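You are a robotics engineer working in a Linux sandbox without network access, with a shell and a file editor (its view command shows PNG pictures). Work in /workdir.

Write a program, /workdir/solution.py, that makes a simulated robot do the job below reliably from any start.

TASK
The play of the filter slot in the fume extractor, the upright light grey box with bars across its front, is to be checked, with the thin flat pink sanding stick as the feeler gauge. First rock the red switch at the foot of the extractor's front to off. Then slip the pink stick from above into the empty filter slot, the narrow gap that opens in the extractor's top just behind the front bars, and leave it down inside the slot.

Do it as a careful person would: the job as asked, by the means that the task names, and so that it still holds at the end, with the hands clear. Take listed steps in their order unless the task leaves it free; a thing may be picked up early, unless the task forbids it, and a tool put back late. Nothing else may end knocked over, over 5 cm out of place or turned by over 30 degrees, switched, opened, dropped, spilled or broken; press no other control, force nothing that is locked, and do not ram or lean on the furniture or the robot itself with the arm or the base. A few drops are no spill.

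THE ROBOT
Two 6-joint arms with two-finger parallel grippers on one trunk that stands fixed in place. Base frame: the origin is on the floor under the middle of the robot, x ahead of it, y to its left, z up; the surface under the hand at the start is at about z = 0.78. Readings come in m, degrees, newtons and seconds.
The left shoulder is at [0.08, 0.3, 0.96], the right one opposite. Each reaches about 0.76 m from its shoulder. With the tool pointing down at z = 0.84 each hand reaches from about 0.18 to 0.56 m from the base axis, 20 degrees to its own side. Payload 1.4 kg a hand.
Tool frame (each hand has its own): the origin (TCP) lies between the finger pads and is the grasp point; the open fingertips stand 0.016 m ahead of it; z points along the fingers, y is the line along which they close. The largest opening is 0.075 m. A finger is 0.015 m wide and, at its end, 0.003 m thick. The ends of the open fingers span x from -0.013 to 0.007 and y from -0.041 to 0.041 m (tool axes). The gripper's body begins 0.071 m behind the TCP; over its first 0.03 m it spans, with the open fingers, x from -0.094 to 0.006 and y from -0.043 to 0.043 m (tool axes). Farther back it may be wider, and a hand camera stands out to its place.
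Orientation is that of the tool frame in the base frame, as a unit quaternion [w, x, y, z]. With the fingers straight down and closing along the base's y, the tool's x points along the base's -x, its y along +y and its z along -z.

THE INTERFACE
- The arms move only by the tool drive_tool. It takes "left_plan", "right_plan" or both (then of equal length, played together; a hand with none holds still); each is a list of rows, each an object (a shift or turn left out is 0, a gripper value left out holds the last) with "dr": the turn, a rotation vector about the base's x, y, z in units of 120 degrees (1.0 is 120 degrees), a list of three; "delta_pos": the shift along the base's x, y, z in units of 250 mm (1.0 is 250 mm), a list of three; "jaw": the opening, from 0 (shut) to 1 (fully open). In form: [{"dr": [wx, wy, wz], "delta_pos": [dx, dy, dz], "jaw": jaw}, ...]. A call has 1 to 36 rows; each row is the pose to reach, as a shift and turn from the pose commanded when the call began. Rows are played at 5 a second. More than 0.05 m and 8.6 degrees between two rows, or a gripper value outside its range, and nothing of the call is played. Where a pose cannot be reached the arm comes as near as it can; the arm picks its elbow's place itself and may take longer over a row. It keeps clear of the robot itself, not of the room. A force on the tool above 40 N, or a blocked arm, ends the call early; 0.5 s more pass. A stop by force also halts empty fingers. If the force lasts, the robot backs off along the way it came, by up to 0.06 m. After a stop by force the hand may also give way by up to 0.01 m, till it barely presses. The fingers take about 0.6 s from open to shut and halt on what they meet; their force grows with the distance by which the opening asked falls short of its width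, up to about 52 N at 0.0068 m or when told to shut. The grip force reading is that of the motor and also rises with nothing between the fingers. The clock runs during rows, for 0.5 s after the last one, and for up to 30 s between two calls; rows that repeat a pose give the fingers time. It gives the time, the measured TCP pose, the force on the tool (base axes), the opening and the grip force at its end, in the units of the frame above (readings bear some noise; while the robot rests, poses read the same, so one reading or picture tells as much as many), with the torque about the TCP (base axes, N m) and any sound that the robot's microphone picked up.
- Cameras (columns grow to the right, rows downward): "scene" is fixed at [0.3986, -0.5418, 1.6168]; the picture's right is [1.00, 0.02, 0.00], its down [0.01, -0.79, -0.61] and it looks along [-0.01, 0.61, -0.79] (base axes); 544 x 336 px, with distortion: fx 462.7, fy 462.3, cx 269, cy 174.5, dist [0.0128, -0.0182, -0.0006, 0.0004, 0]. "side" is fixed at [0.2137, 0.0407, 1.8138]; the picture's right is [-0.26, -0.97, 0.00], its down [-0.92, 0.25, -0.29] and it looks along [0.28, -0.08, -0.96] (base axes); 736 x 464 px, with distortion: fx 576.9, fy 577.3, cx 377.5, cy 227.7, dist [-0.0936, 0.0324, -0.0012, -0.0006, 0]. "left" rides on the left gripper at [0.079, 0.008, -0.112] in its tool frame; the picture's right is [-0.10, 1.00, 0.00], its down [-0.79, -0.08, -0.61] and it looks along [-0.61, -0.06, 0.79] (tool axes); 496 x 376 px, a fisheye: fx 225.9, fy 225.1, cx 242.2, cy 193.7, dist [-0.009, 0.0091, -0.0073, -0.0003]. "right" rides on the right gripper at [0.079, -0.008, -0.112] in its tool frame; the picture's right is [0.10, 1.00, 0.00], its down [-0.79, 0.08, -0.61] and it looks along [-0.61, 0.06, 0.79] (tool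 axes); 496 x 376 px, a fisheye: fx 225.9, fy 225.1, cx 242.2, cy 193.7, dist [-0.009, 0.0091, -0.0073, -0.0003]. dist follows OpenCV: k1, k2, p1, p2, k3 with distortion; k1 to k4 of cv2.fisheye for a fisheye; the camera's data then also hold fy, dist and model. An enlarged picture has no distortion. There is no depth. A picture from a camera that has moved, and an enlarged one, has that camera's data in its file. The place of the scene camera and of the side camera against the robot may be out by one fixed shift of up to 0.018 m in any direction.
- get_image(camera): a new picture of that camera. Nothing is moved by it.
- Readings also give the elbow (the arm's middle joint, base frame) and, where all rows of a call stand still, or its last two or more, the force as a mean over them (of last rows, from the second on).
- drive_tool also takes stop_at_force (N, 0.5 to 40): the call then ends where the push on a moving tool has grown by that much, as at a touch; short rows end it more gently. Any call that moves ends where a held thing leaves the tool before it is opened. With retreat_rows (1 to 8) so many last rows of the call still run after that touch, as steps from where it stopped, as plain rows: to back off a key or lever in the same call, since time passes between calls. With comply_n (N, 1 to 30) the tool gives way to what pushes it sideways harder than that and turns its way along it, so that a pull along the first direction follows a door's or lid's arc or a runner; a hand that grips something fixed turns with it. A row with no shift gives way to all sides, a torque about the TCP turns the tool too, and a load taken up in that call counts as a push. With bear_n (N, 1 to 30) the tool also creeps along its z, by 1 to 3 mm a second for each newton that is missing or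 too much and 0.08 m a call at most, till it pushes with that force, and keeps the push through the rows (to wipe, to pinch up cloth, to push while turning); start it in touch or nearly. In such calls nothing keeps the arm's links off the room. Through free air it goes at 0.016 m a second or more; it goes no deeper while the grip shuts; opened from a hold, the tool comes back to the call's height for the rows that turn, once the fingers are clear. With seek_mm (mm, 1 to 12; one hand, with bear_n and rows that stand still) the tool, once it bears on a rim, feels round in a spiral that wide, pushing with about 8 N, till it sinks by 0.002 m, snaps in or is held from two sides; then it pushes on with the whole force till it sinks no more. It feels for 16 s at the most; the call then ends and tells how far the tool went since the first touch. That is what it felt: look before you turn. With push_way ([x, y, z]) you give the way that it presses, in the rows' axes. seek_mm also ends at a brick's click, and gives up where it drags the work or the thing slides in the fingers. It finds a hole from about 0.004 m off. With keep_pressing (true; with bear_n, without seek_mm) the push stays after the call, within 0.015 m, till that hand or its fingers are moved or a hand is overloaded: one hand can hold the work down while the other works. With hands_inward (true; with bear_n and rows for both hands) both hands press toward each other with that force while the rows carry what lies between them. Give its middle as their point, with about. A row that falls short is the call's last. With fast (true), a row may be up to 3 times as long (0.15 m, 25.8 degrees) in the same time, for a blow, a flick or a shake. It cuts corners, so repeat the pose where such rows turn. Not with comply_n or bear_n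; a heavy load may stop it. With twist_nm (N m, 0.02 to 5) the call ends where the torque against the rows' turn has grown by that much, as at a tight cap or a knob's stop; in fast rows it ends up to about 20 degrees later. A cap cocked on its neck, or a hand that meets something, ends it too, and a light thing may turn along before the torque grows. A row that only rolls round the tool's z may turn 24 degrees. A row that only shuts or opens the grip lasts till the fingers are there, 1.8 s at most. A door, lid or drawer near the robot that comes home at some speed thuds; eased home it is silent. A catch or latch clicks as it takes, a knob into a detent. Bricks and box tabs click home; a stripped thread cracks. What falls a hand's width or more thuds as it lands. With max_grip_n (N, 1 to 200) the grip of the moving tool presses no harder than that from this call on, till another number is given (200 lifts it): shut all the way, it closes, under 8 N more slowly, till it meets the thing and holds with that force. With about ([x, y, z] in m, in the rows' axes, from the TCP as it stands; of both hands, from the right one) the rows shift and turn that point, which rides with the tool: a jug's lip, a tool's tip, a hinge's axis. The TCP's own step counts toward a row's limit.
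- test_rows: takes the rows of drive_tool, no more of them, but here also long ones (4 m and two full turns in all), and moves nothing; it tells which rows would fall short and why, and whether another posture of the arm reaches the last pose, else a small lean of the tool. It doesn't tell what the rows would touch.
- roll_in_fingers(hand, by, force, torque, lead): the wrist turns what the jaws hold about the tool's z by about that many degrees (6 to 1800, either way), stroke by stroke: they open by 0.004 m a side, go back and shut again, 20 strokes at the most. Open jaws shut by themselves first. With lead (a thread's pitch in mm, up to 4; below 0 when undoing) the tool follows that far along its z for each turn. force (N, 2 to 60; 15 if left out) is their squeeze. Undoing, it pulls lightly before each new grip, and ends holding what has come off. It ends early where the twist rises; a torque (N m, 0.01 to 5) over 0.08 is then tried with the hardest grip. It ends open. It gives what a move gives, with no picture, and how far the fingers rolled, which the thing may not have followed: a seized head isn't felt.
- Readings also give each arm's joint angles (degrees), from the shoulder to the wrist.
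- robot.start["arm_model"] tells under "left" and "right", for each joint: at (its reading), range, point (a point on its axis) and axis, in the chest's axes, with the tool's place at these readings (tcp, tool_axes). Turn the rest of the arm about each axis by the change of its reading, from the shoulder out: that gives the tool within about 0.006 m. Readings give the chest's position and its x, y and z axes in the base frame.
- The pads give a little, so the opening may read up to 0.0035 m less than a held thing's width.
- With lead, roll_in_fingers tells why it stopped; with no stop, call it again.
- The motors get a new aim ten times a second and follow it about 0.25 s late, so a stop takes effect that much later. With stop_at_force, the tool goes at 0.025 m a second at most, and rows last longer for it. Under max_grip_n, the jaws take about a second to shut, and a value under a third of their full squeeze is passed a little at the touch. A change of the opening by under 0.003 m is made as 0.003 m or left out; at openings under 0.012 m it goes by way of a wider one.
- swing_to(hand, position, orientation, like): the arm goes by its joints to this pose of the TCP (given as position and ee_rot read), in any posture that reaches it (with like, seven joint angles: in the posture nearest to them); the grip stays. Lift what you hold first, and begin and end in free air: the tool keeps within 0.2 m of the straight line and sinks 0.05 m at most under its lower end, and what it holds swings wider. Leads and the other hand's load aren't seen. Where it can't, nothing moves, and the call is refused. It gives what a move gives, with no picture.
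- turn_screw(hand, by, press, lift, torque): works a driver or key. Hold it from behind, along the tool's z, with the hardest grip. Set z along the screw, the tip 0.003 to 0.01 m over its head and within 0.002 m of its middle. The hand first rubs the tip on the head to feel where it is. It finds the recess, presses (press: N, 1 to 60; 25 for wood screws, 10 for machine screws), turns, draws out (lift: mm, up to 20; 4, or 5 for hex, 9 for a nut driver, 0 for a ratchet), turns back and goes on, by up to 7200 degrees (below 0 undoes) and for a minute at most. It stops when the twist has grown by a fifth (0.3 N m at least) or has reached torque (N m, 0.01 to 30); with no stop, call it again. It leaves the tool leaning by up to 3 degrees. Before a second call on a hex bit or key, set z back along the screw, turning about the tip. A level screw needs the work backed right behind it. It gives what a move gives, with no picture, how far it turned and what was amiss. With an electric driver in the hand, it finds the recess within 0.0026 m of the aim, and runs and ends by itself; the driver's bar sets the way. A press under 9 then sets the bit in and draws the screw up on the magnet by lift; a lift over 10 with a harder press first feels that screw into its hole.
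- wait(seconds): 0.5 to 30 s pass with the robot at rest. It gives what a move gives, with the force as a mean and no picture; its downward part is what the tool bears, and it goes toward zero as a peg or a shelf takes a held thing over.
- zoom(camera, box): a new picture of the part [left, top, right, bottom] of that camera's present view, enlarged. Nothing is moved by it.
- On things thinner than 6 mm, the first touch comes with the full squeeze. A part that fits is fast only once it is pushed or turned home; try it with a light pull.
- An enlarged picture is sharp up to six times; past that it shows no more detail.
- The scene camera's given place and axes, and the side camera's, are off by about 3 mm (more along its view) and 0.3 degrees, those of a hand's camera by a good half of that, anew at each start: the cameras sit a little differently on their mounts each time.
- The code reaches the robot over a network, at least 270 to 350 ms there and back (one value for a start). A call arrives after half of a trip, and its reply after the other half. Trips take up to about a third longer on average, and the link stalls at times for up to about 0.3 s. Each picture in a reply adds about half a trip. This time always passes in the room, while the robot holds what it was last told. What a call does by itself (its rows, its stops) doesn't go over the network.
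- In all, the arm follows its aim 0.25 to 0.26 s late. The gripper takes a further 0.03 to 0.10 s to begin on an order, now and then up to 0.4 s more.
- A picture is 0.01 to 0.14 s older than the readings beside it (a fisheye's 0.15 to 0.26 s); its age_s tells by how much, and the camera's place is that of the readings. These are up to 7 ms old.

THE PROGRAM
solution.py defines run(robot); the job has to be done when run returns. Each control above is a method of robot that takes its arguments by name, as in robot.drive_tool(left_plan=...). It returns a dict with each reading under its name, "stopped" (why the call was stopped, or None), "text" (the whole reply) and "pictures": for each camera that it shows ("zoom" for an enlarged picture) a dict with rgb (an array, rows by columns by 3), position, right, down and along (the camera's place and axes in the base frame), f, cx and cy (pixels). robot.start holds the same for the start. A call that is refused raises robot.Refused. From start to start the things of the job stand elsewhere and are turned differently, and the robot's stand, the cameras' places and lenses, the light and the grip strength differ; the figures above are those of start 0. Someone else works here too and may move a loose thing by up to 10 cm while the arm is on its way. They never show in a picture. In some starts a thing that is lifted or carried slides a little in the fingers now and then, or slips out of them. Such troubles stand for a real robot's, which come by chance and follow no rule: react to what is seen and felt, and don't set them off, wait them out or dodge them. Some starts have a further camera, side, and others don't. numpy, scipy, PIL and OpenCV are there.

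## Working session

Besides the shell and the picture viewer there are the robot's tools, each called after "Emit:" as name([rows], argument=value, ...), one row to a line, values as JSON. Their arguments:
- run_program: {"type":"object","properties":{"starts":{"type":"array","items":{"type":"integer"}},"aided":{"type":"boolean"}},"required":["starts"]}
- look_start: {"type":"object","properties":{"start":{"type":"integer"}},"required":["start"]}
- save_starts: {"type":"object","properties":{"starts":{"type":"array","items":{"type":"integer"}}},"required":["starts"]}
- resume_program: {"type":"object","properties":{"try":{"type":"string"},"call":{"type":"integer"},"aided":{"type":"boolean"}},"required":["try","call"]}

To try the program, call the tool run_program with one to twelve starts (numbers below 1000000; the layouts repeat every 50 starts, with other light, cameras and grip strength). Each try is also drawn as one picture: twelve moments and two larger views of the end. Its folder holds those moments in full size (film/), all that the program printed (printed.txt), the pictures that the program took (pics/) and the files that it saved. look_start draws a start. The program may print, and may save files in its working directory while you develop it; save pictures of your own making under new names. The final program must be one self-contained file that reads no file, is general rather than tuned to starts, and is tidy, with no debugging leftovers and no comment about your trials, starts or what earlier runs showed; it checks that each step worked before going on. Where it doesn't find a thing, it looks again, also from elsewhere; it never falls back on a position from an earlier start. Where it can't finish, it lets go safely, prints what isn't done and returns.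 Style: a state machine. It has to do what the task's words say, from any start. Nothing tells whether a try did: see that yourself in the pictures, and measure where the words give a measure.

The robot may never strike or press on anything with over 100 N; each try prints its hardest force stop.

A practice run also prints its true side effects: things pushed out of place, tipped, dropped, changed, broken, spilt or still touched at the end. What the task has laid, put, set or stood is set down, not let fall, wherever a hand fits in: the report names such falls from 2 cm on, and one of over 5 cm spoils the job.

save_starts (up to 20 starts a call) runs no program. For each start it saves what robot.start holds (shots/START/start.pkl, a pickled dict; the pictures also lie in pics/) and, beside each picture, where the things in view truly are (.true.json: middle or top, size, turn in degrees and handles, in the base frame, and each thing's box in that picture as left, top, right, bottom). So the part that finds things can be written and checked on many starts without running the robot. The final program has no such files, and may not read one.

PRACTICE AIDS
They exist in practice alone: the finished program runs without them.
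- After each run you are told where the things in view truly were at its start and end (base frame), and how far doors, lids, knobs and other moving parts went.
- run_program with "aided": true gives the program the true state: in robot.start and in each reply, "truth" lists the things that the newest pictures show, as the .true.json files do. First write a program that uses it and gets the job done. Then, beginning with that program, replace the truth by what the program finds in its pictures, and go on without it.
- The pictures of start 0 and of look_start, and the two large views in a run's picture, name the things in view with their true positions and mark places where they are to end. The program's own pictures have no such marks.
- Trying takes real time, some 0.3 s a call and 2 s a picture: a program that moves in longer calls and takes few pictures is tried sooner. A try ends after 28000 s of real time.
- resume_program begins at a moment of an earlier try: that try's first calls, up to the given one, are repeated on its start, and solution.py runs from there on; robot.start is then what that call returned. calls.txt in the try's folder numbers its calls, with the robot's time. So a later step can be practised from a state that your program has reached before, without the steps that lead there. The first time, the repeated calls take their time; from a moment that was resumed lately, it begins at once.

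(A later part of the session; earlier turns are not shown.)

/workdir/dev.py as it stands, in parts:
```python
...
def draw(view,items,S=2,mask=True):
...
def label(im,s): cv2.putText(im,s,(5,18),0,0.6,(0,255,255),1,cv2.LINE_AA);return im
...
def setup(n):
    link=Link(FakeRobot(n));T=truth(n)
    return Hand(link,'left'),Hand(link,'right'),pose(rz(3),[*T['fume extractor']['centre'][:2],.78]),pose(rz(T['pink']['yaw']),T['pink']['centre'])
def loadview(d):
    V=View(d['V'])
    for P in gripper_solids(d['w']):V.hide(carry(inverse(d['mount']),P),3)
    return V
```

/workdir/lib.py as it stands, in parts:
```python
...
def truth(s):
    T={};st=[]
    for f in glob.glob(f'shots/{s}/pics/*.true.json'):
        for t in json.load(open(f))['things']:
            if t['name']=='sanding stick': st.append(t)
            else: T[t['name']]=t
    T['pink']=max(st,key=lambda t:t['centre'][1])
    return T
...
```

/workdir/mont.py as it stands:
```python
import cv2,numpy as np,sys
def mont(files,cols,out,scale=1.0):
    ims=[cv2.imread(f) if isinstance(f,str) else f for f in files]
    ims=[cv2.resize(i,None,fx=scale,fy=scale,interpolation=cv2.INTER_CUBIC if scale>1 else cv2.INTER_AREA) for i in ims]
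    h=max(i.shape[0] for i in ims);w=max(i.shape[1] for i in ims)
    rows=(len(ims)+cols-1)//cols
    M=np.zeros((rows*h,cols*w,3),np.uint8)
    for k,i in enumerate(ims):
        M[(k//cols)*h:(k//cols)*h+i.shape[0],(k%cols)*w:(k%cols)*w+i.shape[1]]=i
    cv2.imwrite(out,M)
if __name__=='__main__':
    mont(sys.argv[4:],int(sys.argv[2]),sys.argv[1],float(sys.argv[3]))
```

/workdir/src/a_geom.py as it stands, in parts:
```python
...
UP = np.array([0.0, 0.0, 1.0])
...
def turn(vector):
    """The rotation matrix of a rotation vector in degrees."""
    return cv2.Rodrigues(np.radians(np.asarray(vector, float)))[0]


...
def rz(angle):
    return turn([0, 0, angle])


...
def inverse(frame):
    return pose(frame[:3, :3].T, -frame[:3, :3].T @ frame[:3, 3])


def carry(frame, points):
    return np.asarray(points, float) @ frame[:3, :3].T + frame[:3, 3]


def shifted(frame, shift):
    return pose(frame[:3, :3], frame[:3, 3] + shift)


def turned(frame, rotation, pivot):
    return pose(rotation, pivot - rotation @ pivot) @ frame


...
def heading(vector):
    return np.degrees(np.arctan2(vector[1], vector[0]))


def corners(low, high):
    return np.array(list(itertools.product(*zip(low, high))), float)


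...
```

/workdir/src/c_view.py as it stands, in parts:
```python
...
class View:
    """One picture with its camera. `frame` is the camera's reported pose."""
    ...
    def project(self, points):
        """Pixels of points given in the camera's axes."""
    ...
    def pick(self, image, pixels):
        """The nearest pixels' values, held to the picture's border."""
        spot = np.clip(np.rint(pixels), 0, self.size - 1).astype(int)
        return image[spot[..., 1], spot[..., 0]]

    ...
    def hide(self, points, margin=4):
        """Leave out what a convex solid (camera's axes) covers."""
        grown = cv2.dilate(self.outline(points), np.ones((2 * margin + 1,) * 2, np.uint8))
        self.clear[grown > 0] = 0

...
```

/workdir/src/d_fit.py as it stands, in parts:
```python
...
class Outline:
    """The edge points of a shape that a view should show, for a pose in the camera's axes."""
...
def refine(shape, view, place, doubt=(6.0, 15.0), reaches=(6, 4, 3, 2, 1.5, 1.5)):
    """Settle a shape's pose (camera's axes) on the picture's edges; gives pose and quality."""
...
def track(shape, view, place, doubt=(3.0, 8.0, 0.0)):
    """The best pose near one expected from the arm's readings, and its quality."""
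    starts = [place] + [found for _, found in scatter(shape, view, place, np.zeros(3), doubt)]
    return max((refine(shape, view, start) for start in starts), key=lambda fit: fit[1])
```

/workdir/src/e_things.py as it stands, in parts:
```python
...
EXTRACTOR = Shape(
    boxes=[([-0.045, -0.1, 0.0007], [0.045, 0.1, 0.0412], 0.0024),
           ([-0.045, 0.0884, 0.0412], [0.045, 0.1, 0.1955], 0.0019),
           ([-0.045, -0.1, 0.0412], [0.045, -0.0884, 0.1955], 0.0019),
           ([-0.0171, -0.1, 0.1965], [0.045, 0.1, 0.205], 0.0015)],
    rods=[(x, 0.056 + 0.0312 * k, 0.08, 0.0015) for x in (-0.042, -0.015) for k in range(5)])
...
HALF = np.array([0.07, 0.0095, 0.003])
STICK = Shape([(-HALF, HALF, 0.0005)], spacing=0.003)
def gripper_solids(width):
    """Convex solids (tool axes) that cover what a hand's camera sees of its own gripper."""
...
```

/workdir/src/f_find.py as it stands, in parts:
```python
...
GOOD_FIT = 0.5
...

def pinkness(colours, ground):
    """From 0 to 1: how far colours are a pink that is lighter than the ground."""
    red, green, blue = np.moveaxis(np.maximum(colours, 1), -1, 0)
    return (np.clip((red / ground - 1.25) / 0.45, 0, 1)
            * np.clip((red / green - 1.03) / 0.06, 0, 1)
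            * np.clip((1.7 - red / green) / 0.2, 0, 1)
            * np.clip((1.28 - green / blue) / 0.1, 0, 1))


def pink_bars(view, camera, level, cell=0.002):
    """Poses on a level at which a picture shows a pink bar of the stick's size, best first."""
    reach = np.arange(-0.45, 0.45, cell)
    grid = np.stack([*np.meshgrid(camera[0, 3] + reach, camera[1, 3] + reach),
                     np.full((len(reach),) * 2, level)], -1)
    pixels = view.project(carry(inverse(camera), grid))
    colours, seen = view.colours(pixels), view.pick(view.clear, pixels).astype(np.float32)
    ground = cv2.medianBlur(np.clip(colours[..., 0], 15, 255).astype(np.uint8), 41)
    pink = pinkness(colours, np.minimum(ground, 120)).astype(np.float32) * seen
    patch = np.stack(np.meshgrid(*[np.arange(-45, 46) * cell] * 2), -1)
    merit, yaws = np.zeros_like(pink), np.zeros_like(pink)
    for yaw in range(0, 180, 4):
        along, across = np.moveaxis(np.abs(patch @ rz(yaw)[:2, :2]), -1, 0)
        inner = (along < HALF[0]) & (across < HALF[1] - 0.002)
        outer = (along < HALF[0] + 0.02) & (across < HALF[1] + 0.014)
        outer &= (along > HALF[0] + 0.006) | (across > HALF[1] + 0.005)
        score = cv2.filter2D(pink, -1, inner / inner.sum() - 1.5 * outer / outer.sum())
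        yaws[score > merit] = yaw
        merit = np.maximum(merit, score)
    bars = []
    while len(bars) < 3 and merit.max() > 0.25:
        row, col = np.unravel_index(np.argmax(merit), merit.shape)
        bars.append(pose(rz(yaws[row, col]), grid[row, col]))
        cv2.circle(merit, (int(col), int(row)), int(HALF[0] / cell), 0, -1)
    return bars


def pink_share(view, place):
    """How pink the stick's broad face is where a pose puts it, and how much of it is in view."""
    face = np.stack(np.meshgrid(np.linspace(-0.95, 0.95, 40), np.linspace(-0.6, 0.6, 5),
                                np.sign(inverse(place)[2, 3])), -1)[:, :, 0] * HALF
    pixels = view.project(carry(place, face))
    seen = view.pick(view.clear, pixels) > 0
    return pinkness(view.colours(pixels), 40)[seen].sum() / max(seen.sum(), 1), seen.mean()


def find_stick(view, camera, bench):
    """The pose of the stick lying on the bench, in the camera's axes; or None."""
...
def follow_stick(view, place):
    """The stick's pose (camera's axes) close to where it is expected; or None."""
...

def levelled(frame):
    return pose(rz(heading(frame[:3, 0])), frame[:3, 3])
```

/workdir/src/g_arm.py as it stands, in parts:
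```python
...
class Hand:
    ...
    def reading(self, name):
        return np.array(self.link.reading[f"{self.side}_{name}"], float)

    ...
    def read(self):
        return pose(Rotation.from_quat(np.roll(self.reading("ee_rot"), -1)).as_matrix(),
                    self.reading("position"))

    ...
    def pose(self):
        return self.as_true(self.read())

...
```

```bash
cd /workdir; sed -n '/== seek_stick/,$p' runs/009_start20/log.txt | cut -c1-170; echo; sed -n '/== seek_stick/,$p' runs/009_start1/log.txt | cut -c1-150 | head -14; tail -3 runs/009_start1/log.txt
```

```text
== seek_stick 
  44s l n8 tip [-245.   298.6  210.3] F [ 2.4 -0.2  1.5] w 0.0 g 43  
  look 7 l  TRUE [-64.9 290.8   3. ] yaw -43.0 tilt 0 foot 0
    fix [-5.  -0.   3.5] [ 0.  -0.3 -0.9]
== choose_grasp stick [-51.2 288.5  -9.6] 137
== close_in stick [-51.2 288.5   3. ] 137 grasp 0 lean -15 shift
  52s l n13 tip [-55.1 288.8  83.6] F [-6.   0.9  0.1] w 42.3 g 0  
  look 8 l  TRUE [-64.9 290.8   3. ] yaw -43.0 tilt 0 foot 0
  56s l n3 tip [-64.4 288.3  47. ] F [ 0.8 -1.1  1.2] w 42.3 g 0  
  57s l n2 tip [-71.2 289.1  41.6] F [3.1 0.2 0.9] w 42.3 g 0  
  59s l n2 tip [-71.9 287.1  43.8] F [-2.7  0.5 -2.1] w 42.3 g 0  
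  look 9 l  TRUE [-64.9 290.8   3. ] yaw -43.0 tilt 0 foot 0
  60s l n2 tip [-63.6 281.7  39.9] F [-0.3  0.2  1.6] w 42.3 g 0  
  62s l n2 tip [-71.6 284.9  23.4] F [0.8 0.  1.6] w 42.3 g 0  
  63s l n2 tip [-72.  284.7  23.3] F [-1.1  0.5  1.1] w 42.3 g 0  
  look 10 l  TRUE [-64.9 290.8   3. ] yaw -43.0 tilt 0 foot 0
== take stick [-69.9 284.8   9.7] 138
  65s l n2 tip [-69.1 283.8  20.9] F [-1.3  0.1  2. ] w 42.3 g 0  
  66s l n2 tip [-68.9 284.5  18.6] F [ 0.6 -0.9  2.1] w 42.3 g 0  
  68s l n7 tip [-69.6 284.4  10.8] F [-0.5  0.4  0.4] w 42.3 g 0  stopped in row 5 (left hand): the force on the tool changed by as much as was asked; the commanded pose 
  70s l n4 tip [-69.4 284.6  10.8] F [0.1 0.5 0.1] w 17.7 g 56  
  72s l n5 tip [-73.  285.5  38.8] F [ 2.9 -0.7 -3.5] w 17.7 g 56 foot [-124.4  333.    41.7] ax [-42.1  38.9   0.8] 
  look 11 l  TRUE [-67.8 291.9  31. ] yaw -43.0 tilt 1 foot 26
    load tip [-0.5  1.6  0.5] lean -16.3 side -0.4 centre [-72.4 287.1  38.3] ax [-42.3  38.6   2. ]
== lay_handy 
  76s l n11 tip [-48.1 280.1  46.3] F [-9.1  1.5 -0.3] w 17.7 g 56 foot [-47.2 350.7  46.3] ax [-0.6 57.3  0.4] 
  look 12 l  TRUE [-41.1 286.5  39. ] yaw -90.0 tilt 2 foot 35
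  78s l n3 tip [-46.1 277.8  12.1] F [-2.9  0.7  2.1] w 17.7 g 56 foot [-45.  348.4  12.5] ax [-0.4 57.3  0.8] 
  79s l n2 tip [-47.6 279.5  11.3] F [ 0.5 -0.4  2.1] w 17.7 g 56 foot [-46.6 350.1  12. ] ax [-0.5 57.3  1. ] 
  80s l n2 tip [-48.3 278.9  10.7] F [ 5.3 -1.2  3. ] w 17.7 g 56 foot [-47.  349.4  11.8] ax [-0.2 57.3  1.3] 
  82s l n6 tip [-48.2 280.3  11.7] F [-1.6  0.1 -1. ] w 17.7 g 56 foot [-47.1 350.8  12.7] ax [-0.4 57.3  1.3] stopped in row 3 (left hand): the force on the tool changed
  83s l n7 tip [-48.1 279.7  11.9] F [-2.1  1.6  0. ] w 17.7 g 56 foot [-47.  350.3  12.9] ax [-0.4 57.3  1.3] stopped in row 2 (left hand): the force on the tool changed
  84s l n7 tip [-46.2 279.3  11.4] F [-1.  -0.1 -0.3] w 17.7 g 56 foot [-45.  349.8  12.2] ax [-0.3 57.3  1.1] stopped in row 4 (left hand): the force on the tool changed
  86s l n4 tip [-48.3 280.   12.3] F [-4.9  1.2  0.6] w 41.7 g 0 foot [-47.2 350.5  13.3] ax [-0.4 57.3  1.3] 
  88s l n4 tip [-49.8 280.6  61.5] F [ 0.4 -0.5 -1.4] w 41.7 g 0  
== choose_grasp stick [-50. 280.   3.] 90
== close_in stick [-50. 280.   3.] -90 grasp -58 lean 15 direct
  96s l n35 tip [-47.5 337.9  90.7] F [ 4.8 -0.6 -0.4] w 41.7 g 0  
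  look 13 l  TRUE [-40.1 286.5   3. ] yaw -90.0 tilt 0 foot 0
  100s l n4 tip [-47.6 343.1  51.6] F [ 0.4 -0.5  1.7] w 41.7 g 0  
  101s l n2 tip [-49.7 341.1  40.5] F [-0.6  0.1  1.7] w 41.7 g 0  
  102s l n2 tip [-48.8 341.3  40.8] F [-0.5  0.   0.1] w 41.7 g 0  
  look 14 l  TRUE [-40.1 286.5   3. ] yaw -90.0 tilt 0 foot 0
  104s l n2 tip [-44.  340.2  25.7] F [-1.8 -0.6  0.4] w 41.7 g 0  
  105s l n2 tip [-49.3 340.3  19.1] F [-4.9 -0.2  1.1] w 41.7 g 0  
  106s l n2 tip [-47.5 339.8  20. ] F [ 0.5  0.2 -0.2] w 41.7 g 0  
  look 15 l  TRUE [-40.1 286.5   3. ] yaw -90.0 tilt 0 foot 0
== take stick [-47.4 280.6   5.3] -90
  108s l n2 tip [-47.  339.1  15.1] F [-6.7  0.5  1.5] w 41.7 g 0  
  110s l n7 tip [-44.5 340.    9.6] F [ 0.  -0.1 -0.4] w 41.7 g 0  stopped in row 5 (left hand): the force on the tool changed by as much as was asked; the commanded pose
  112s l n6 tip [-46.1 339.2   9.8] F [-1.6  0.1 -0.1] w 41.7 g 0  stopped in row 3 (left hand): the force on the tool changed by as much as was asked; the commanded pose
  113s l n6 tip [-44.5 340.3   9.7] F [-0.6  0.7  1. ] w 41.7 g 0  stopped in row 2 (left hand): the force on the tool changed by as much as was asked; the commanded pose
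  115s l n4 tip [-43.3 340.5  11.6] F [-0.5  1.1 -0.3] w 17.8 g 56  
  117s l n5 tip [-48.1 340.   35.6] F [ 2.3  0.  -2. ] w 17.8 g 56 foot [-48. 212.  38.] ax [  0.1 -57.3   0.2] 
  look 16 l  TRUE [-43.1 286.6  27. ] yaw -90.0 tilt 1 foot 24
    load tip [-59.3   1.5   4.3] lean 15.5 side 0.4 centre [-50.  280.7  31. ] ax [ -0.4 -57.3  -0.3]
== bring_to_slot 
  124s l n25 tip [-110.5   39.4  231.7] F [-0.4 -0.7  1.7] w 17.8 g 55 foot [-105.6   38.9  102.4] ax [  0.3  -0.9 -57.3] 
  look 17 l  TRUE [-101.8   44.4  162. ] yaw 7.0 tilt 91 foot 92
    fix [-2.7  2.9 -6.5] [ 1.3 -0.2 -0.7]
    load tip [-59.5   1.3   4.4] lean 14.8 side 0.4 centre [-104.    44.   162.1] ax [ -0.5   0.4 -57.3]
  126s l n3 tip [-95.   38.8 236.9] F [-1.9  3.9 -2.2] w 17.8 g 56 foot [-90.6  40.8 107.5] ax [ -0.    0.3 -57.3] 
  128s l n2 tip [-92.7  37.1 239.5] F [-3.3  4.6 -0.7] w 17.8 g 56 foot [-87.9  38.9 110. ] ax [  0.2   0.2 -57.3] 
  look 18 l  TRUE [-88.1  37.7 179. ] yaw 4.0 tilt 92 foot 109
    fix [-3.1  0.7 -4.8] [ 1.7  0.5 -1. ]
    load tip [-58.8   1.2   6.1] lean 14.1 side 0.4 centre [-88.4  36.8 182.2] ax [ -1.2   0.7 -57.3]
  131s l n8 tip [-90.9  38.  361.5] F [ 0.   0.8 -0.5] w 17.8 g 56 foot [-85.7  40.2 232.7] ax [ -0.4   0.5 -57.3] 
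  look 19 l  TRUE [-85.   39.5 300. ] yaw -4.0 tilt 92 foot 230
    load tip [-57.6   0.9   9. ] lean 14.0 side 0.5 centre [-82.4  39.4 303.8] ax [ -0.5   0.5 -57.3]
  133s l n4 tip [-39.   41.6 366.3] F [-4.5  4.6 -3.6] w 17.8 g 56 foot [-28.8  41.9 238.8] ax [  0.5  -0.3 -57.3] 
== lower 
  135s l n2 tip [-37.   38.6 345.8] F [-3.5  3.8 -1.8] w 17.8 g 56 foot [-28.4  39.9 218.2] ax [ -0.2   0.2 -57.3] 
  look 20 l  TRUE [-29.9  40.6 285. ] yaw -9.0 tilt 93 foot 215
    load tip [-57.7   1.    9.2] lean 14.0 side 0.5 centre [-28.   39.7 288. ] ax [ -0.2   0.1 -57.3]
  137s l n6 tip [-37.1  38.3 342.6] F [-2.6  2.6 -3.6] w 17.8 g 56 foot [-28.7  40.  214.9] ax [ -0.3   0.3 -57.3] stopped in row 2 (left hand): the force on the tool cha
  138s l n3 tip [-36.5  37.7 317.9] F [  7.2 -10.6   4.4] w 17.8 g 56 foot [-28.6  39.8 190.1] ax [ -0.6   0.5 -57.3] 
  140s l n2 tip [-38.6  39.  323.1] F [ 2.9 -4.9  1.4] w 17.8 g 56 foot [-29.1  39.7 195.3] ax [  0.1  -0.1 -57.3] 
  look 21 l  TRUE [-30.9  40.7 261. ] yaw -13.0 tilt 93 foot 191
    load tip [-58.4   1.    8.4] lean 14.3 side 0.4 centre [-29.7  39.8 264.7] ax [  0.5  -0.2 -57.3]
  142s l n6 tip [-38.7  39.3 315.5] F [-1.   2.6 -2. ] w 17.8 g 56 foot [-29.9  40.7 187.1] ax [  0.2   0.2 -57.3] stopped in row 3 (left hand): the force on the tool cha
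  143s l n2 tip [-37.8  38.2 301.3] F [ 2.7 -2.8  0.3] w 17.8 g 56 foot [-28.5  38.5 173. ] ax [  0.4  -0.3 -57.3] 
  144s l n2 tip [-36.8  39.1 300.6] F [-2.5  2.4 -2.3] w 17.8 g 56 foot [-27.5  39.6 172.3] ax [  0.4  -0.2 -57.3] 
  look 22 l  TRUE [-29.9  40.6 239. ] yaw -15.0 tilt 93 foot 169
    fix [-1.8  0.5 -5.4] [ 1.6  0.5 -0.8]
    load tip [-58.1   1.1   8.3] lean 13.9 side 0.4 centre [-27.3  39.7 241.8] ax [ -0.1  -0.3 -57.3]
  147s l n8 tip [-35.5  39.1 298. ] F [ 0.2 -0.5 -1.2] w 17.8 g 56 foot [-27.4  39.5 169.8] ax [ -0.1  -0.3 -57.3] stopped in row 2 (left hand): the force on the tool cha
  148s l n3 tip [-35.9  38.9 274. ] F [ 0.8 -1.1  2.5] w 17.8 g 56 foot [-27.5  38.5 145.9] ax [  0.1  -0.7 -57.3] 
  150s l n2 tip [-36.9  39.3 267.9] F [ 0.4 -0.3  2.2] w 17.8 g 56 foot [-28.8  40.3 139.7] ax [ -0.1  -0.1 -57.3] 
  look 23 l  TRUE [-29.8  42.6 208. ] yaw -9.0 tilt 93 foot 138
    fix [-1.6  2.3 -5.4] [ 1.5  0.4 -0.7]
    load tip [-58.1   1.1   8. ] lean 13.6 side 0.4 centre [-28.8  42.  209.8] ax [ -0.3  -0.2 -57.3]
  153s l n8 tip [-35.7  39.9 239.7] F [ 0.1 -0.5  1.7] w 17.8 g 56 foot [-27.9  40.7 111.6] ax [ -0.1  -0.2 -57.3] 
  look 24 l  TRUE [-28.9  41.6 180. ] yaw -9.0 tilt 93 foot 109
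    fix [-3.3  3.  -5.9] [ 1.4 -0.6 -0.8]
    load tip [-58.5   1.1   6.9] lean 13.5 side 0.4 centre [-29.5  41.5 181.1] ax [  0.9  -0.3 -57.3]
  156s l n7 tip [-35.8  39.4 215.8] F [-0.9 -0.3  2.8] w 17.8 g 56 foot [-27.5  40.7  87.4] ax [  0.6   0.1 -57.3] 
  look 25 l  TRUE [-27.9  40.5 156. ] yaw -4.0 tilt 93 foot 86
    fix [-3.6  2.6 -5.9] [ 1.4 -0.5 -0.9]
    load tip [-59.    1.2   5.3] lean 13.7 side 0.4 centre [-30.1  40.4 156.8] ax [  0.7   0.1 -57.3]
  160s l n6 tip [-34.1  38.2 192.5] F [-0.7 -0.6  3.3] w 17.8 g 56 foot [-28.4  40.1  63.6] ax [  0.2   0.3 -57.3] 
  look 26 l  TRUE [-25.9  40.4 133. ] yaw 3.0 tilt 93 foot 63
    fix [-2.5  3.2 -5.7] [ 1.4 -0.  -1.2]
    load tip [-59.4   1.3   4.3] lean 14.1 side 0.4 centre [-28.6  40.3 133.2] ax [  0.1   0.3 -57.3]
  162s l n4 tip [-33.9  38.2 186.7] F [-2.2  1.6  2.5] w 17.8 g 57 foot [-29.9  39.   57.3] ax [ -0.1  -0.2 -57.3] 
  look 27 l  TRUE [-27.   39.5 127. ] yaw -13.0 tilt 92 foot 57
    fix [-2.1  3.5 -5.8] [ 1.4 -0.1 -1. ]
    load tip [-70.6   1.2   4. ] lean 14.1 side 0.5 centre [-29.5  39.5 116. ] ax [ -0.1  -0.2 -57.3]
== let_go 
  165s l n4 tip [-32.5  39.  186.8] F [-0.3  0.4  1.8] w 29.8 g 0 foot [-28.8  39.5  46.2] ax [ -0.1  -0.3 -57.3] 
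  167s l n5 tip [-32.8  39.5 188.9] F [-2.8  2.  -0.7] w 29.8 g 0  
  169s l n5 tip [-98.7  34.9 208.7] F [ 1.9 -3.  -0.5] w 29.8 g 0  
  look 28 l  TRUE [-25.   38.4 115. ] yaw -89.0 tilt 90 foot 45
    fix [-1.9  2.9 -7.4] [ 1.4 -0.1 -0.7]
  176s l n28 tip [-282.8  469.3  218. ] F [ 2.2 -0.8  1.6] w 29.8 g 0  
cpu 21

== seek_stick 
  45s l n8 tip [-153.7  298.6  214.1] F [2.8 0.8 0.4] w 0.0 g 45  
  look 7 l  TRUE [-57.3 302.4   3. ] yaw -95.0 tilt 0 foot 0
    fix [11.2  0.7 -5.7] [ 2.7 -0.6 -4.2]
== choose_grasp stick [-42.6 291.8 -19.3] 85
== close_in stick [-42.6 291.8   3. ] -95 grasp -58 lean 15 direct
  53s l n22 tip [-41.5 350.5  83.4] F [-3.1 -0.7  0.2] w 41.6 g 0  
  look 8 l  TRUE [-57.3 302.4   3. ] yaw -95.0 tilt 0 foot 0
== choose_grasp stick [-52.4 332.    6.7] -94
== close_in stick [-52.4 332.    3. ] -94 grasp -58 lean 15 direct
  57s l n4 tip [-42.4 390.9  84.2] F [-0.2 -1.2  1.4] w 41.6 g 0  
  look 9 l  TRUE [-57.3 302.4   3. ] yaw -95.0 tilt 0 foot 0
== seek_stick 
  63s l n21 tip [-154.8  297.   209.7] F [1.6 0.4 1.6] w 0.0 g 44  
    fix [10.7  1.6 -6.6] [ 2.7 -0.9 -4.4]
== choose_grasp stick [-43.9 304.7 -13.8] 85
cpu 40
```

View /workdir/runs/009_start20/film.png

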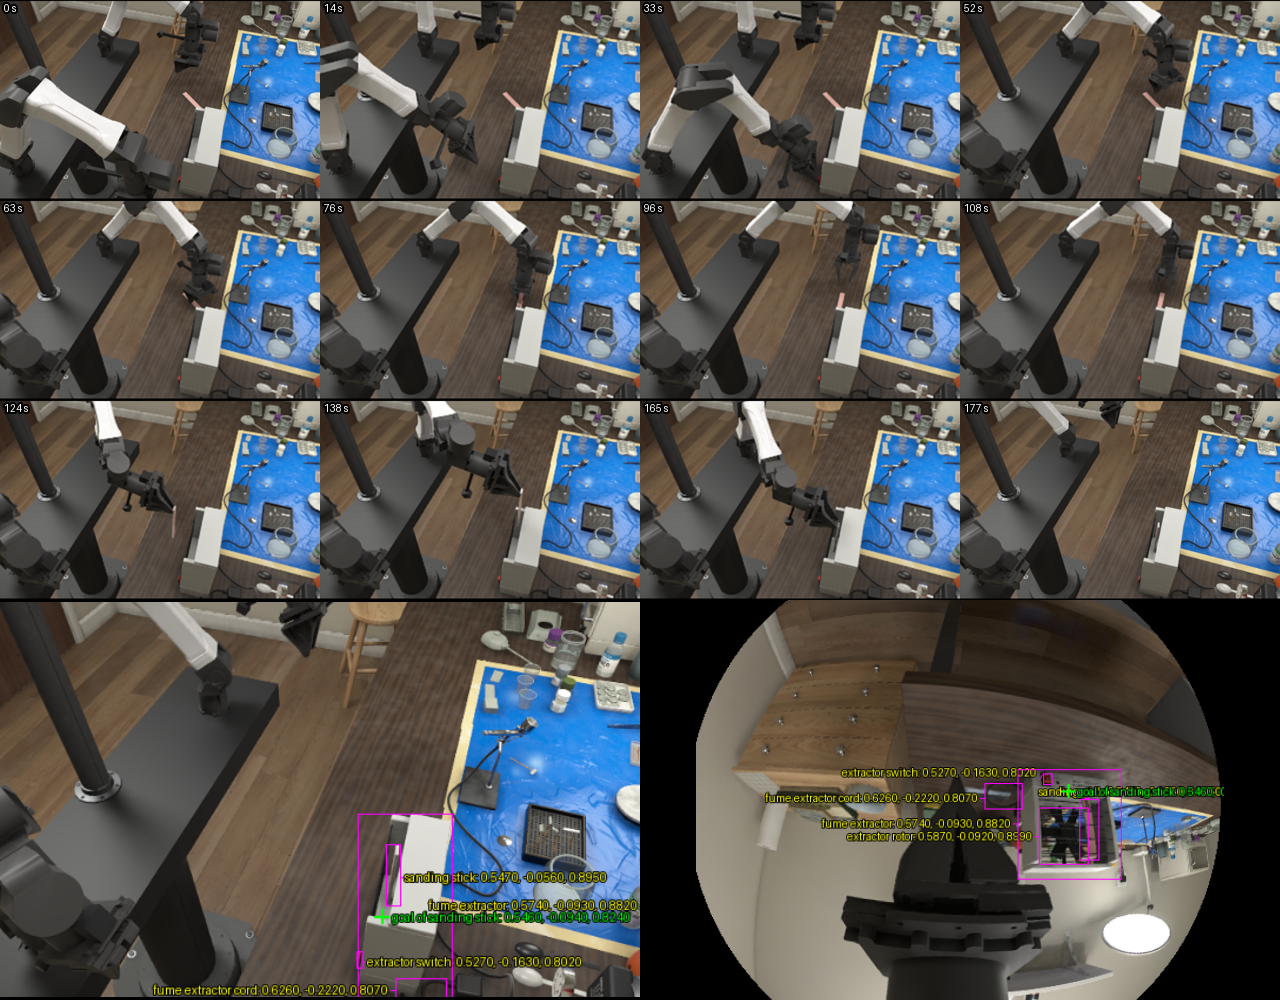

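```bash
cd /workdir; cat > t5.py <<'E'
from dev import *
def crop(V,pl,S=4,pad=14,extra=[]):
    u=V.project(carry(pl,corners(-HALF,HALF)));lo=np.clip(u.min(0)-pad,0,V.size).astype(int);hi=np.clip(u.max(0)+pad,0,V.size).astype(int)
    im=draw(V,[(STICK,pl,(0,255,0))]+extra,S)
    return im[lo[1]*S:hi[1]*S,lo[0]*S:hi[0]*S]
if __name__=='__main__':
  ims=[]
  for run,ks in (('009_start1',(7,8,9)),('009_start20',(7,13,15,16,19,23,27))):
    D=pickle.load(open(f'runs/{run}/views.pkl','rb'))
    for k in ks:
        d=D[k];V=loadview(d)
        if d['load'] is not None: pl=follow_stick(V,inverse(d['mount'])@d['load'])
        else:
            pl=find_stick(V,d['cam'],d['TE'][2,3])
            if pl is None: pl=inverse(d['cam'])@d['stick']
        print(run,k,round(refine(STICK,V,pl,reaches=(1.5,))[1],2),np.round(pink_share(V,pl),2))
        ims.append(label(crop(V,pl,3),str(k)))
  mont(ims,5,'v/a.png')
E
python3 t5.py
```

```text
009_start1 7 0.84 [1. 1.]
009_start1 8 0.76 [0.61 1.  ]
009_start1 9 0.77 [0.33 1.  ]
009_start20 7 0.86 [1. 1.]
009_start20 13 0.98 [0.56 1.  ]
009_start20 15 0.97 [0.64 0.96]
009_start20 16 0.98 [0.54 0.9 ]
009_start20 19 0.92 [0.9  0.92]
009_start20 23 0.9 [0.87 0.9 ]
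009_start20 27 0.84 [0.83 0.82]
```

View /workdir/v/a.png

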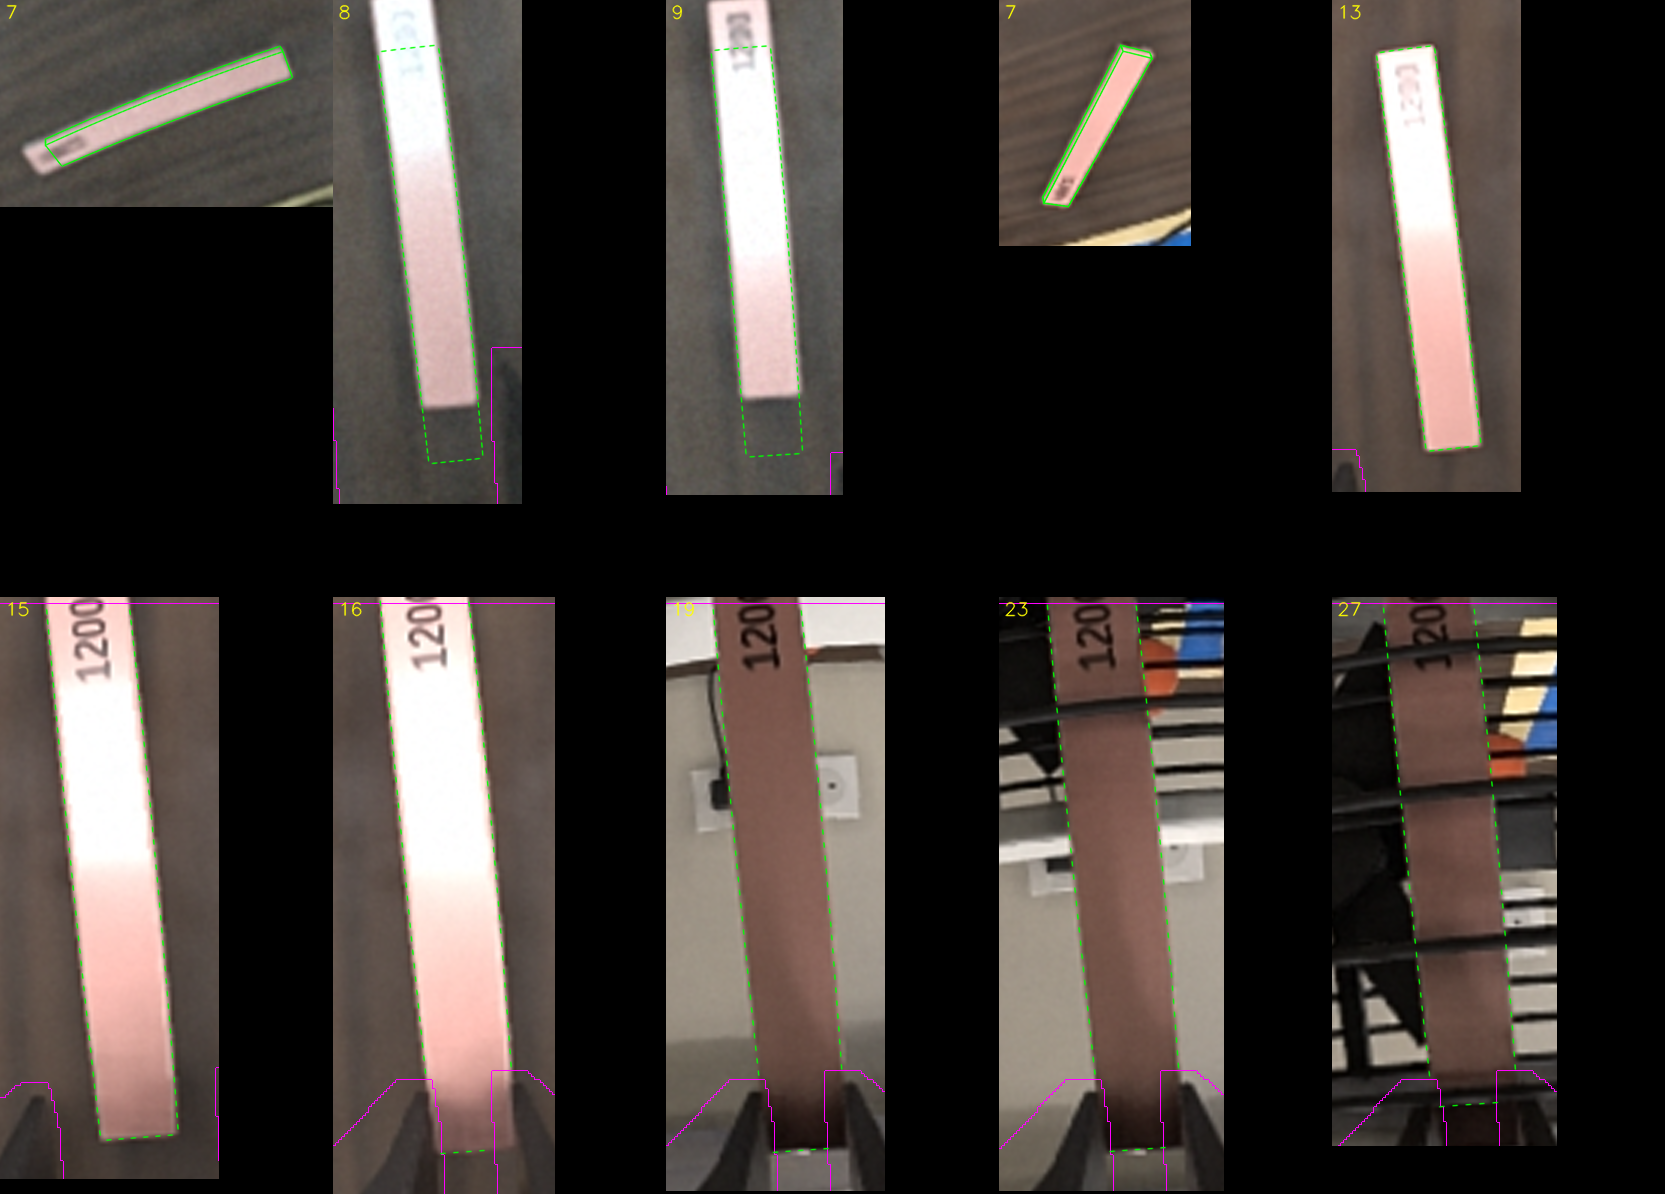

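```bash
cd /workdir; python3 - <<'E'
s=open('/workdir/src/f_find.py').read()
a=s.index('def pinkness(');b=s.index('def pink_bars')
s=s[:a]+'''def pinkness(colours):
    """From 0 to 1: how far colours have the stick's hue."""
    red, green, blue = np.moveaxis(np.maximum(colours, 1), -1, 0)
    return (np.clip((red / green - 1.03) / 0.06, 0, 1) * np.clip((1.8 - red / green) / 0.2, 0, 1)
            * np.clip((1.3 - green / blue) / 0.1, 0, 1))


def stick_like(colours, ground):
    """From 0 to 1: how far colours are lighter than the ground, and pink or white with glare."""
    glare = np.clip((colours.min(-1) - 205) / 20, 0, 1)
    lighter = np.clip((colours[..., 0] / np.clip(ground, 15, 130) - 1.2) / 0.45, 0, 1)
    return lighter * np.maximum(pinkness(colours), glare)


'''+s[b:]
s=s.replace('''np.clip(colours[..., 0], 15, 255).astype(np.uint8), 41)
    pink = pinkness(colours, np.minimum(ground, 120)).astype(np.float32) * seen''','''np.clip(colours[..., 0], 0, 255).astype(np.uint8), 41)
    pink = stick_like(colours, ground).astype(np.float32) * seen''')
a=s.index('def pink_share(');b=s.index('def levelled')
s=s[:a]+'''def stripes(view, place, along, across):
    """The colours on lines along the stick's near face, and which of them are in view."""
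    height = HALF[2] * np.sign(inverse(place)[2, 3])
    pixels = view.project(carry(place, np.stack(np.meshgrid(along, across, height), -1)[:, :, 0]))
    return view.colours(pixels), view.pick(view.clear, pixels) > 0


def fit_lying(view, place):
    """The lying stick near a pose (camera's axes), its ends set where its colour stops; or None."""
    along = np.arange(-0.13, 0.13, 0.0005)
    place = max((refine(STICK, view, place @ pose(place=[0, across, 0]), (2.0, 10.0), (8, 6, 4, 3))
                 for across in (0.0, -0.006, 0.006)), key=lambda fit: fit[1])[0]
    for _ in range(2):
        beside, beside_seen = stripes(view, place, along, (-0.022, 0.022))
        colours, seen = stripes(view, place, along, (-0.007, 0.0, 0.007))
        if not beside_seen.any():
            return None
        likeness = stick_like(colours, np.median(beside[beside_seen, 0]))
        likeness, seen = (likeness * seen).max(0), seen.any(0)
        total = np.r_[0, np.cumsum((likeness - 0.5) * seen)]
        last = np.argmax(total - np.minimum.accumulate(total))
        first = np.argmin(total[:last + 1])
        if last - first < 60 or first < 6 or last > len(along) - 7:
            return None
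        ends = along[[first, last]]
        shown = seen[first - 6:first + 6].all(), seen[last - 6:last + 6].all()
        scale = 2 * HALF[0] / (ends[1] - ends[0])
        if not any(shown) or scale < 0.85 or all(shown) and scale > 1.15:
            return None
        middle = np.mean((ends + [HALF[0], -HALF[0]])[list(shown)])
        place = pose(place[:3, :3], carry(place, [middle, 0, 0]) * (scale if all(shown) else 1))
        place, quality = refine(STICK, view, place, (2.0, 10.0), (3, 2, 1.5, 1.5))
    body = slice(first, last)
    pink = pinkness(colours[:, body]).max(0)[seen[body]].mean()
    solid = likeness[body][seen[body]].mean()
    return place if quality > 0.65 and solid > 0.85 and pink > 0.1 else None


def find_stick(view, camera, bench):
    """The pose of the stick lying on the bench, in the camera's axes; or None."""
    for bar in pink_bars(view, camera, bench + 2 * HALF[2]):
        place = fit_lying(view, inverse(camera) @ shifted(bar, -HALF[2] * UP))
        if place is not None and abs((camera @ place)[2, 3] - bench) < 0.04:
            return place
    return None


def fit_held(view, place, pivot, swings):
    """The held stick's pose (camera's axes) from its long edges, tried swung about its grip."""
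    grip = carry(inverse(place), pivot)[0]
    starts = [turned(place, turn(swing * place[:3, 1]), pivot) for swing in swings]
    place, quality = max((refine(STICK, view, start, (4.0, 6.0)) for start in starts),
                         key=lambda fit: fit[1])
    slid = carry(inverse(place), pivot)[0] - grip
    return place @ pose(place=[slid, 0, 0]) if quality > GOOD_FIT else None


'''+s[b:]
open('/workdir/src/f_find.py','w').write(s)
E
cat > t6.py <<'E'
from dev import *
import sys
def err(S,tp): return None if S is None else (((S[:3,3]-tp['centre'])*1000).round(1),round((heading(S[:3,0])-tp['yaw']+90)%180-90,1),round(np.degrees(np.arccos(S[2,2])),1))
for s in (9,14,20):
    out,TE=pickle.load(open(f'runs/005_start{s}/views.pkl','rb'))
    for v in out:
        if v['tag'] not in('survey','mid'):continue
        V=View(v['p']);M=inverse(V.frame)@v['T']
        for P in gripper_solids(v['w']):V.hide(carry(M,P),3)
        pl0,q=track(EXTRACTOR,V,inverse(V.frame)@TE);cam=TE@inverse(pl0)
        st=find_stick(V,cam,.78);print(s,v['h'],v['tag'],err(None if st is None else cam@st,truth(s)['pink']))
for run,ks in (('009_start1',(7,8,9)),('009_start20',(7,8,9,10,13,14,15))):
    D=pickle.load(open(f'runs/{run}/views.pkl','rb'))
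    for k in ks:
        d=D[k];V=loadview(d);pl=find_stick(V,d['cam'],d['TE'][2,3])
        print(run,k,None if pl is None else (inverse(d['TE'])@d['cam']@pl)[:3,3]*1000)
for s in range(30):
    L,R,TE,S=setup(s);V=View(L.link.reading['pictures']['left'])
    for P in gripper_solids(.075):V.hide(carry(inverse(L.mount),P),3)
    pl=find_stick(V,V.frame,.78);print(s,err(None if pl is None else V.frame@pl,truth(s)['pink']),round(Outline(STICK,V,inverse(V.frame)@S).share,2),end=' | ' if s%2==0 else '\n')
E
python3 t6.py | sed 's/np.float64//g;s/array//g'
```

```text
9 left survey (([ 3.1, -4.8, -5. ]), (1.5), (6.0))
9 right survey None
9 right mid None
14 left survey (([ 6.7, -2.9, -8.9]), (0.6), (1.4))
14 right survey (([ 21.8,  66.6, -36.5]), (-2.1), (6.9))
14 right mid None
20 left survey (([ 19.9,  -1.8, -21.3]), (-1.4), (3.8))
20 right survey None
20 right mid None
009_start1 7 None
009_start1 8 [-53.9012 311.4201   5.0972]
009_start1 9 [-54.3005 311.7156   3.6135]
009_start20 7 [-53.3982 292.4061  -8.0766]
009_start20 8 [-69.7369 287.1786   9.4607]
009_start20 9 [-69.9947 284.9562  10.5453]
009_start20 10 [-71.2525 286.0757  10.2456]
009_start20 13 [-47.8749 283.4785   5.7184]
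009_start20 14 [-47.2297 282.1393   5.5433]
009_start20 15 None
0 (([  3.2, -23.7, -28.7]), (-0.1), (12.1)) 0.72 | 1 (([11.2, -4.2, -8.4]), (1.2), (7.1)) 1.0
2 (([  4. , -22.8, -23. ]), (-4.1), (6.0)) 0.87 | 3 None 0.13
4 (([ 13.6, -28.7, -39.4]), (1.8), (8.8)) 0.83 | 5 (([-1.1, -4.5,  2.1]), (2.4), (2.7)) 1.0
6 None 0.76 | 7 (([-3. , -4.6, -6.8]), (-1.2), (6.6)) 1.0
8 (([ 22.1, -37.7, -21.7]), (0.3), (7.1)) 0.83 | 9 (([-2.4, -1.9, -3.7]), (-2.8), (4.7)) 1.0
10 (([  3.8, -30.6, -37.3]), (-3.8), (5.7)) 0.88 | 11 (([ 3.3, -2.8,  0.2]), (2.5), (2.4)) 0.87
12 (([ 10.7, -21.5, -30.5]), (-3.9), (4.8)) 0.78 | 13 None 0.71
14 (([11.6, -1.6, -8.7]), (3.4), (2.3)) 1.0 | 15 None 0.41
16 None 1.0 | 17 (([ 12.8, -21.1, -17.7]), (0.1), (2.3)) 0.81
18 None 0.48 | 19 None 0.66
20 None 0.09 | 21 (([ 5.8,  2.6, -1.1]), (0.7), (2.7)) 1.0
22 None 0.93 | 23 None 0.59
24 (([-13.6,  -4.6, -18.5]), (-8.2), (8.4)) 1.0 | 25 (([  4.1,   0.6, -11.9]), (-6.1), (7.5)) 0.92
26 (([11.4, -7.2, -4. ]), (5.2), (1.7)) 1.0 | 27 (([13.4, -5.5, -8.1]), (1.5), (8.0)) 1.0
28 (([ 11.9, -27.1, -18.9]), (1.6), (3.2)) 0.76 | 29 (([ 2.7, -0.8, -6.7]), (-0.2), (1.9)) 1.0
```

```bash
cd /workdir; cat > t7.py <<'E'
from t5 import *
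ims=[]
for s in (9,14,20):
    out,TE=pickle.load(open(f'runs/005_start{s}/views.pkl','rb'))
    v=out[0];V=View(v['p']);M=inverse(V.frame)@v['T']
    pl0,q=track(EXTRACTOR,V,inverse(V.frame)@TE);tp=truth(s)['pink'];S=pl0@inverse(TE)@pose(rz(tp['yaw']),tp['centre'])
    u=V.project(carry(S,corners(-HALF,HALF)));lo=np.clip(u.min(0)-8,0,V.size).astype(int);hi=np.clip(u.max(0)+8,0,V.size).astype(int)
    raw=cv2.resize(V.rgb[lo[1]:hi[1],lo[0]:hi[0],::-1],None,fx=6,fy=6,interpolation=cv2.INTER_CUBIC)
    ims+=[raw,crop(V,S,6,8)]
mont(ims[0::2]+ims[1::2],3,'v/a.png')
E
python3 t7.py
```

```text
(no output)
```

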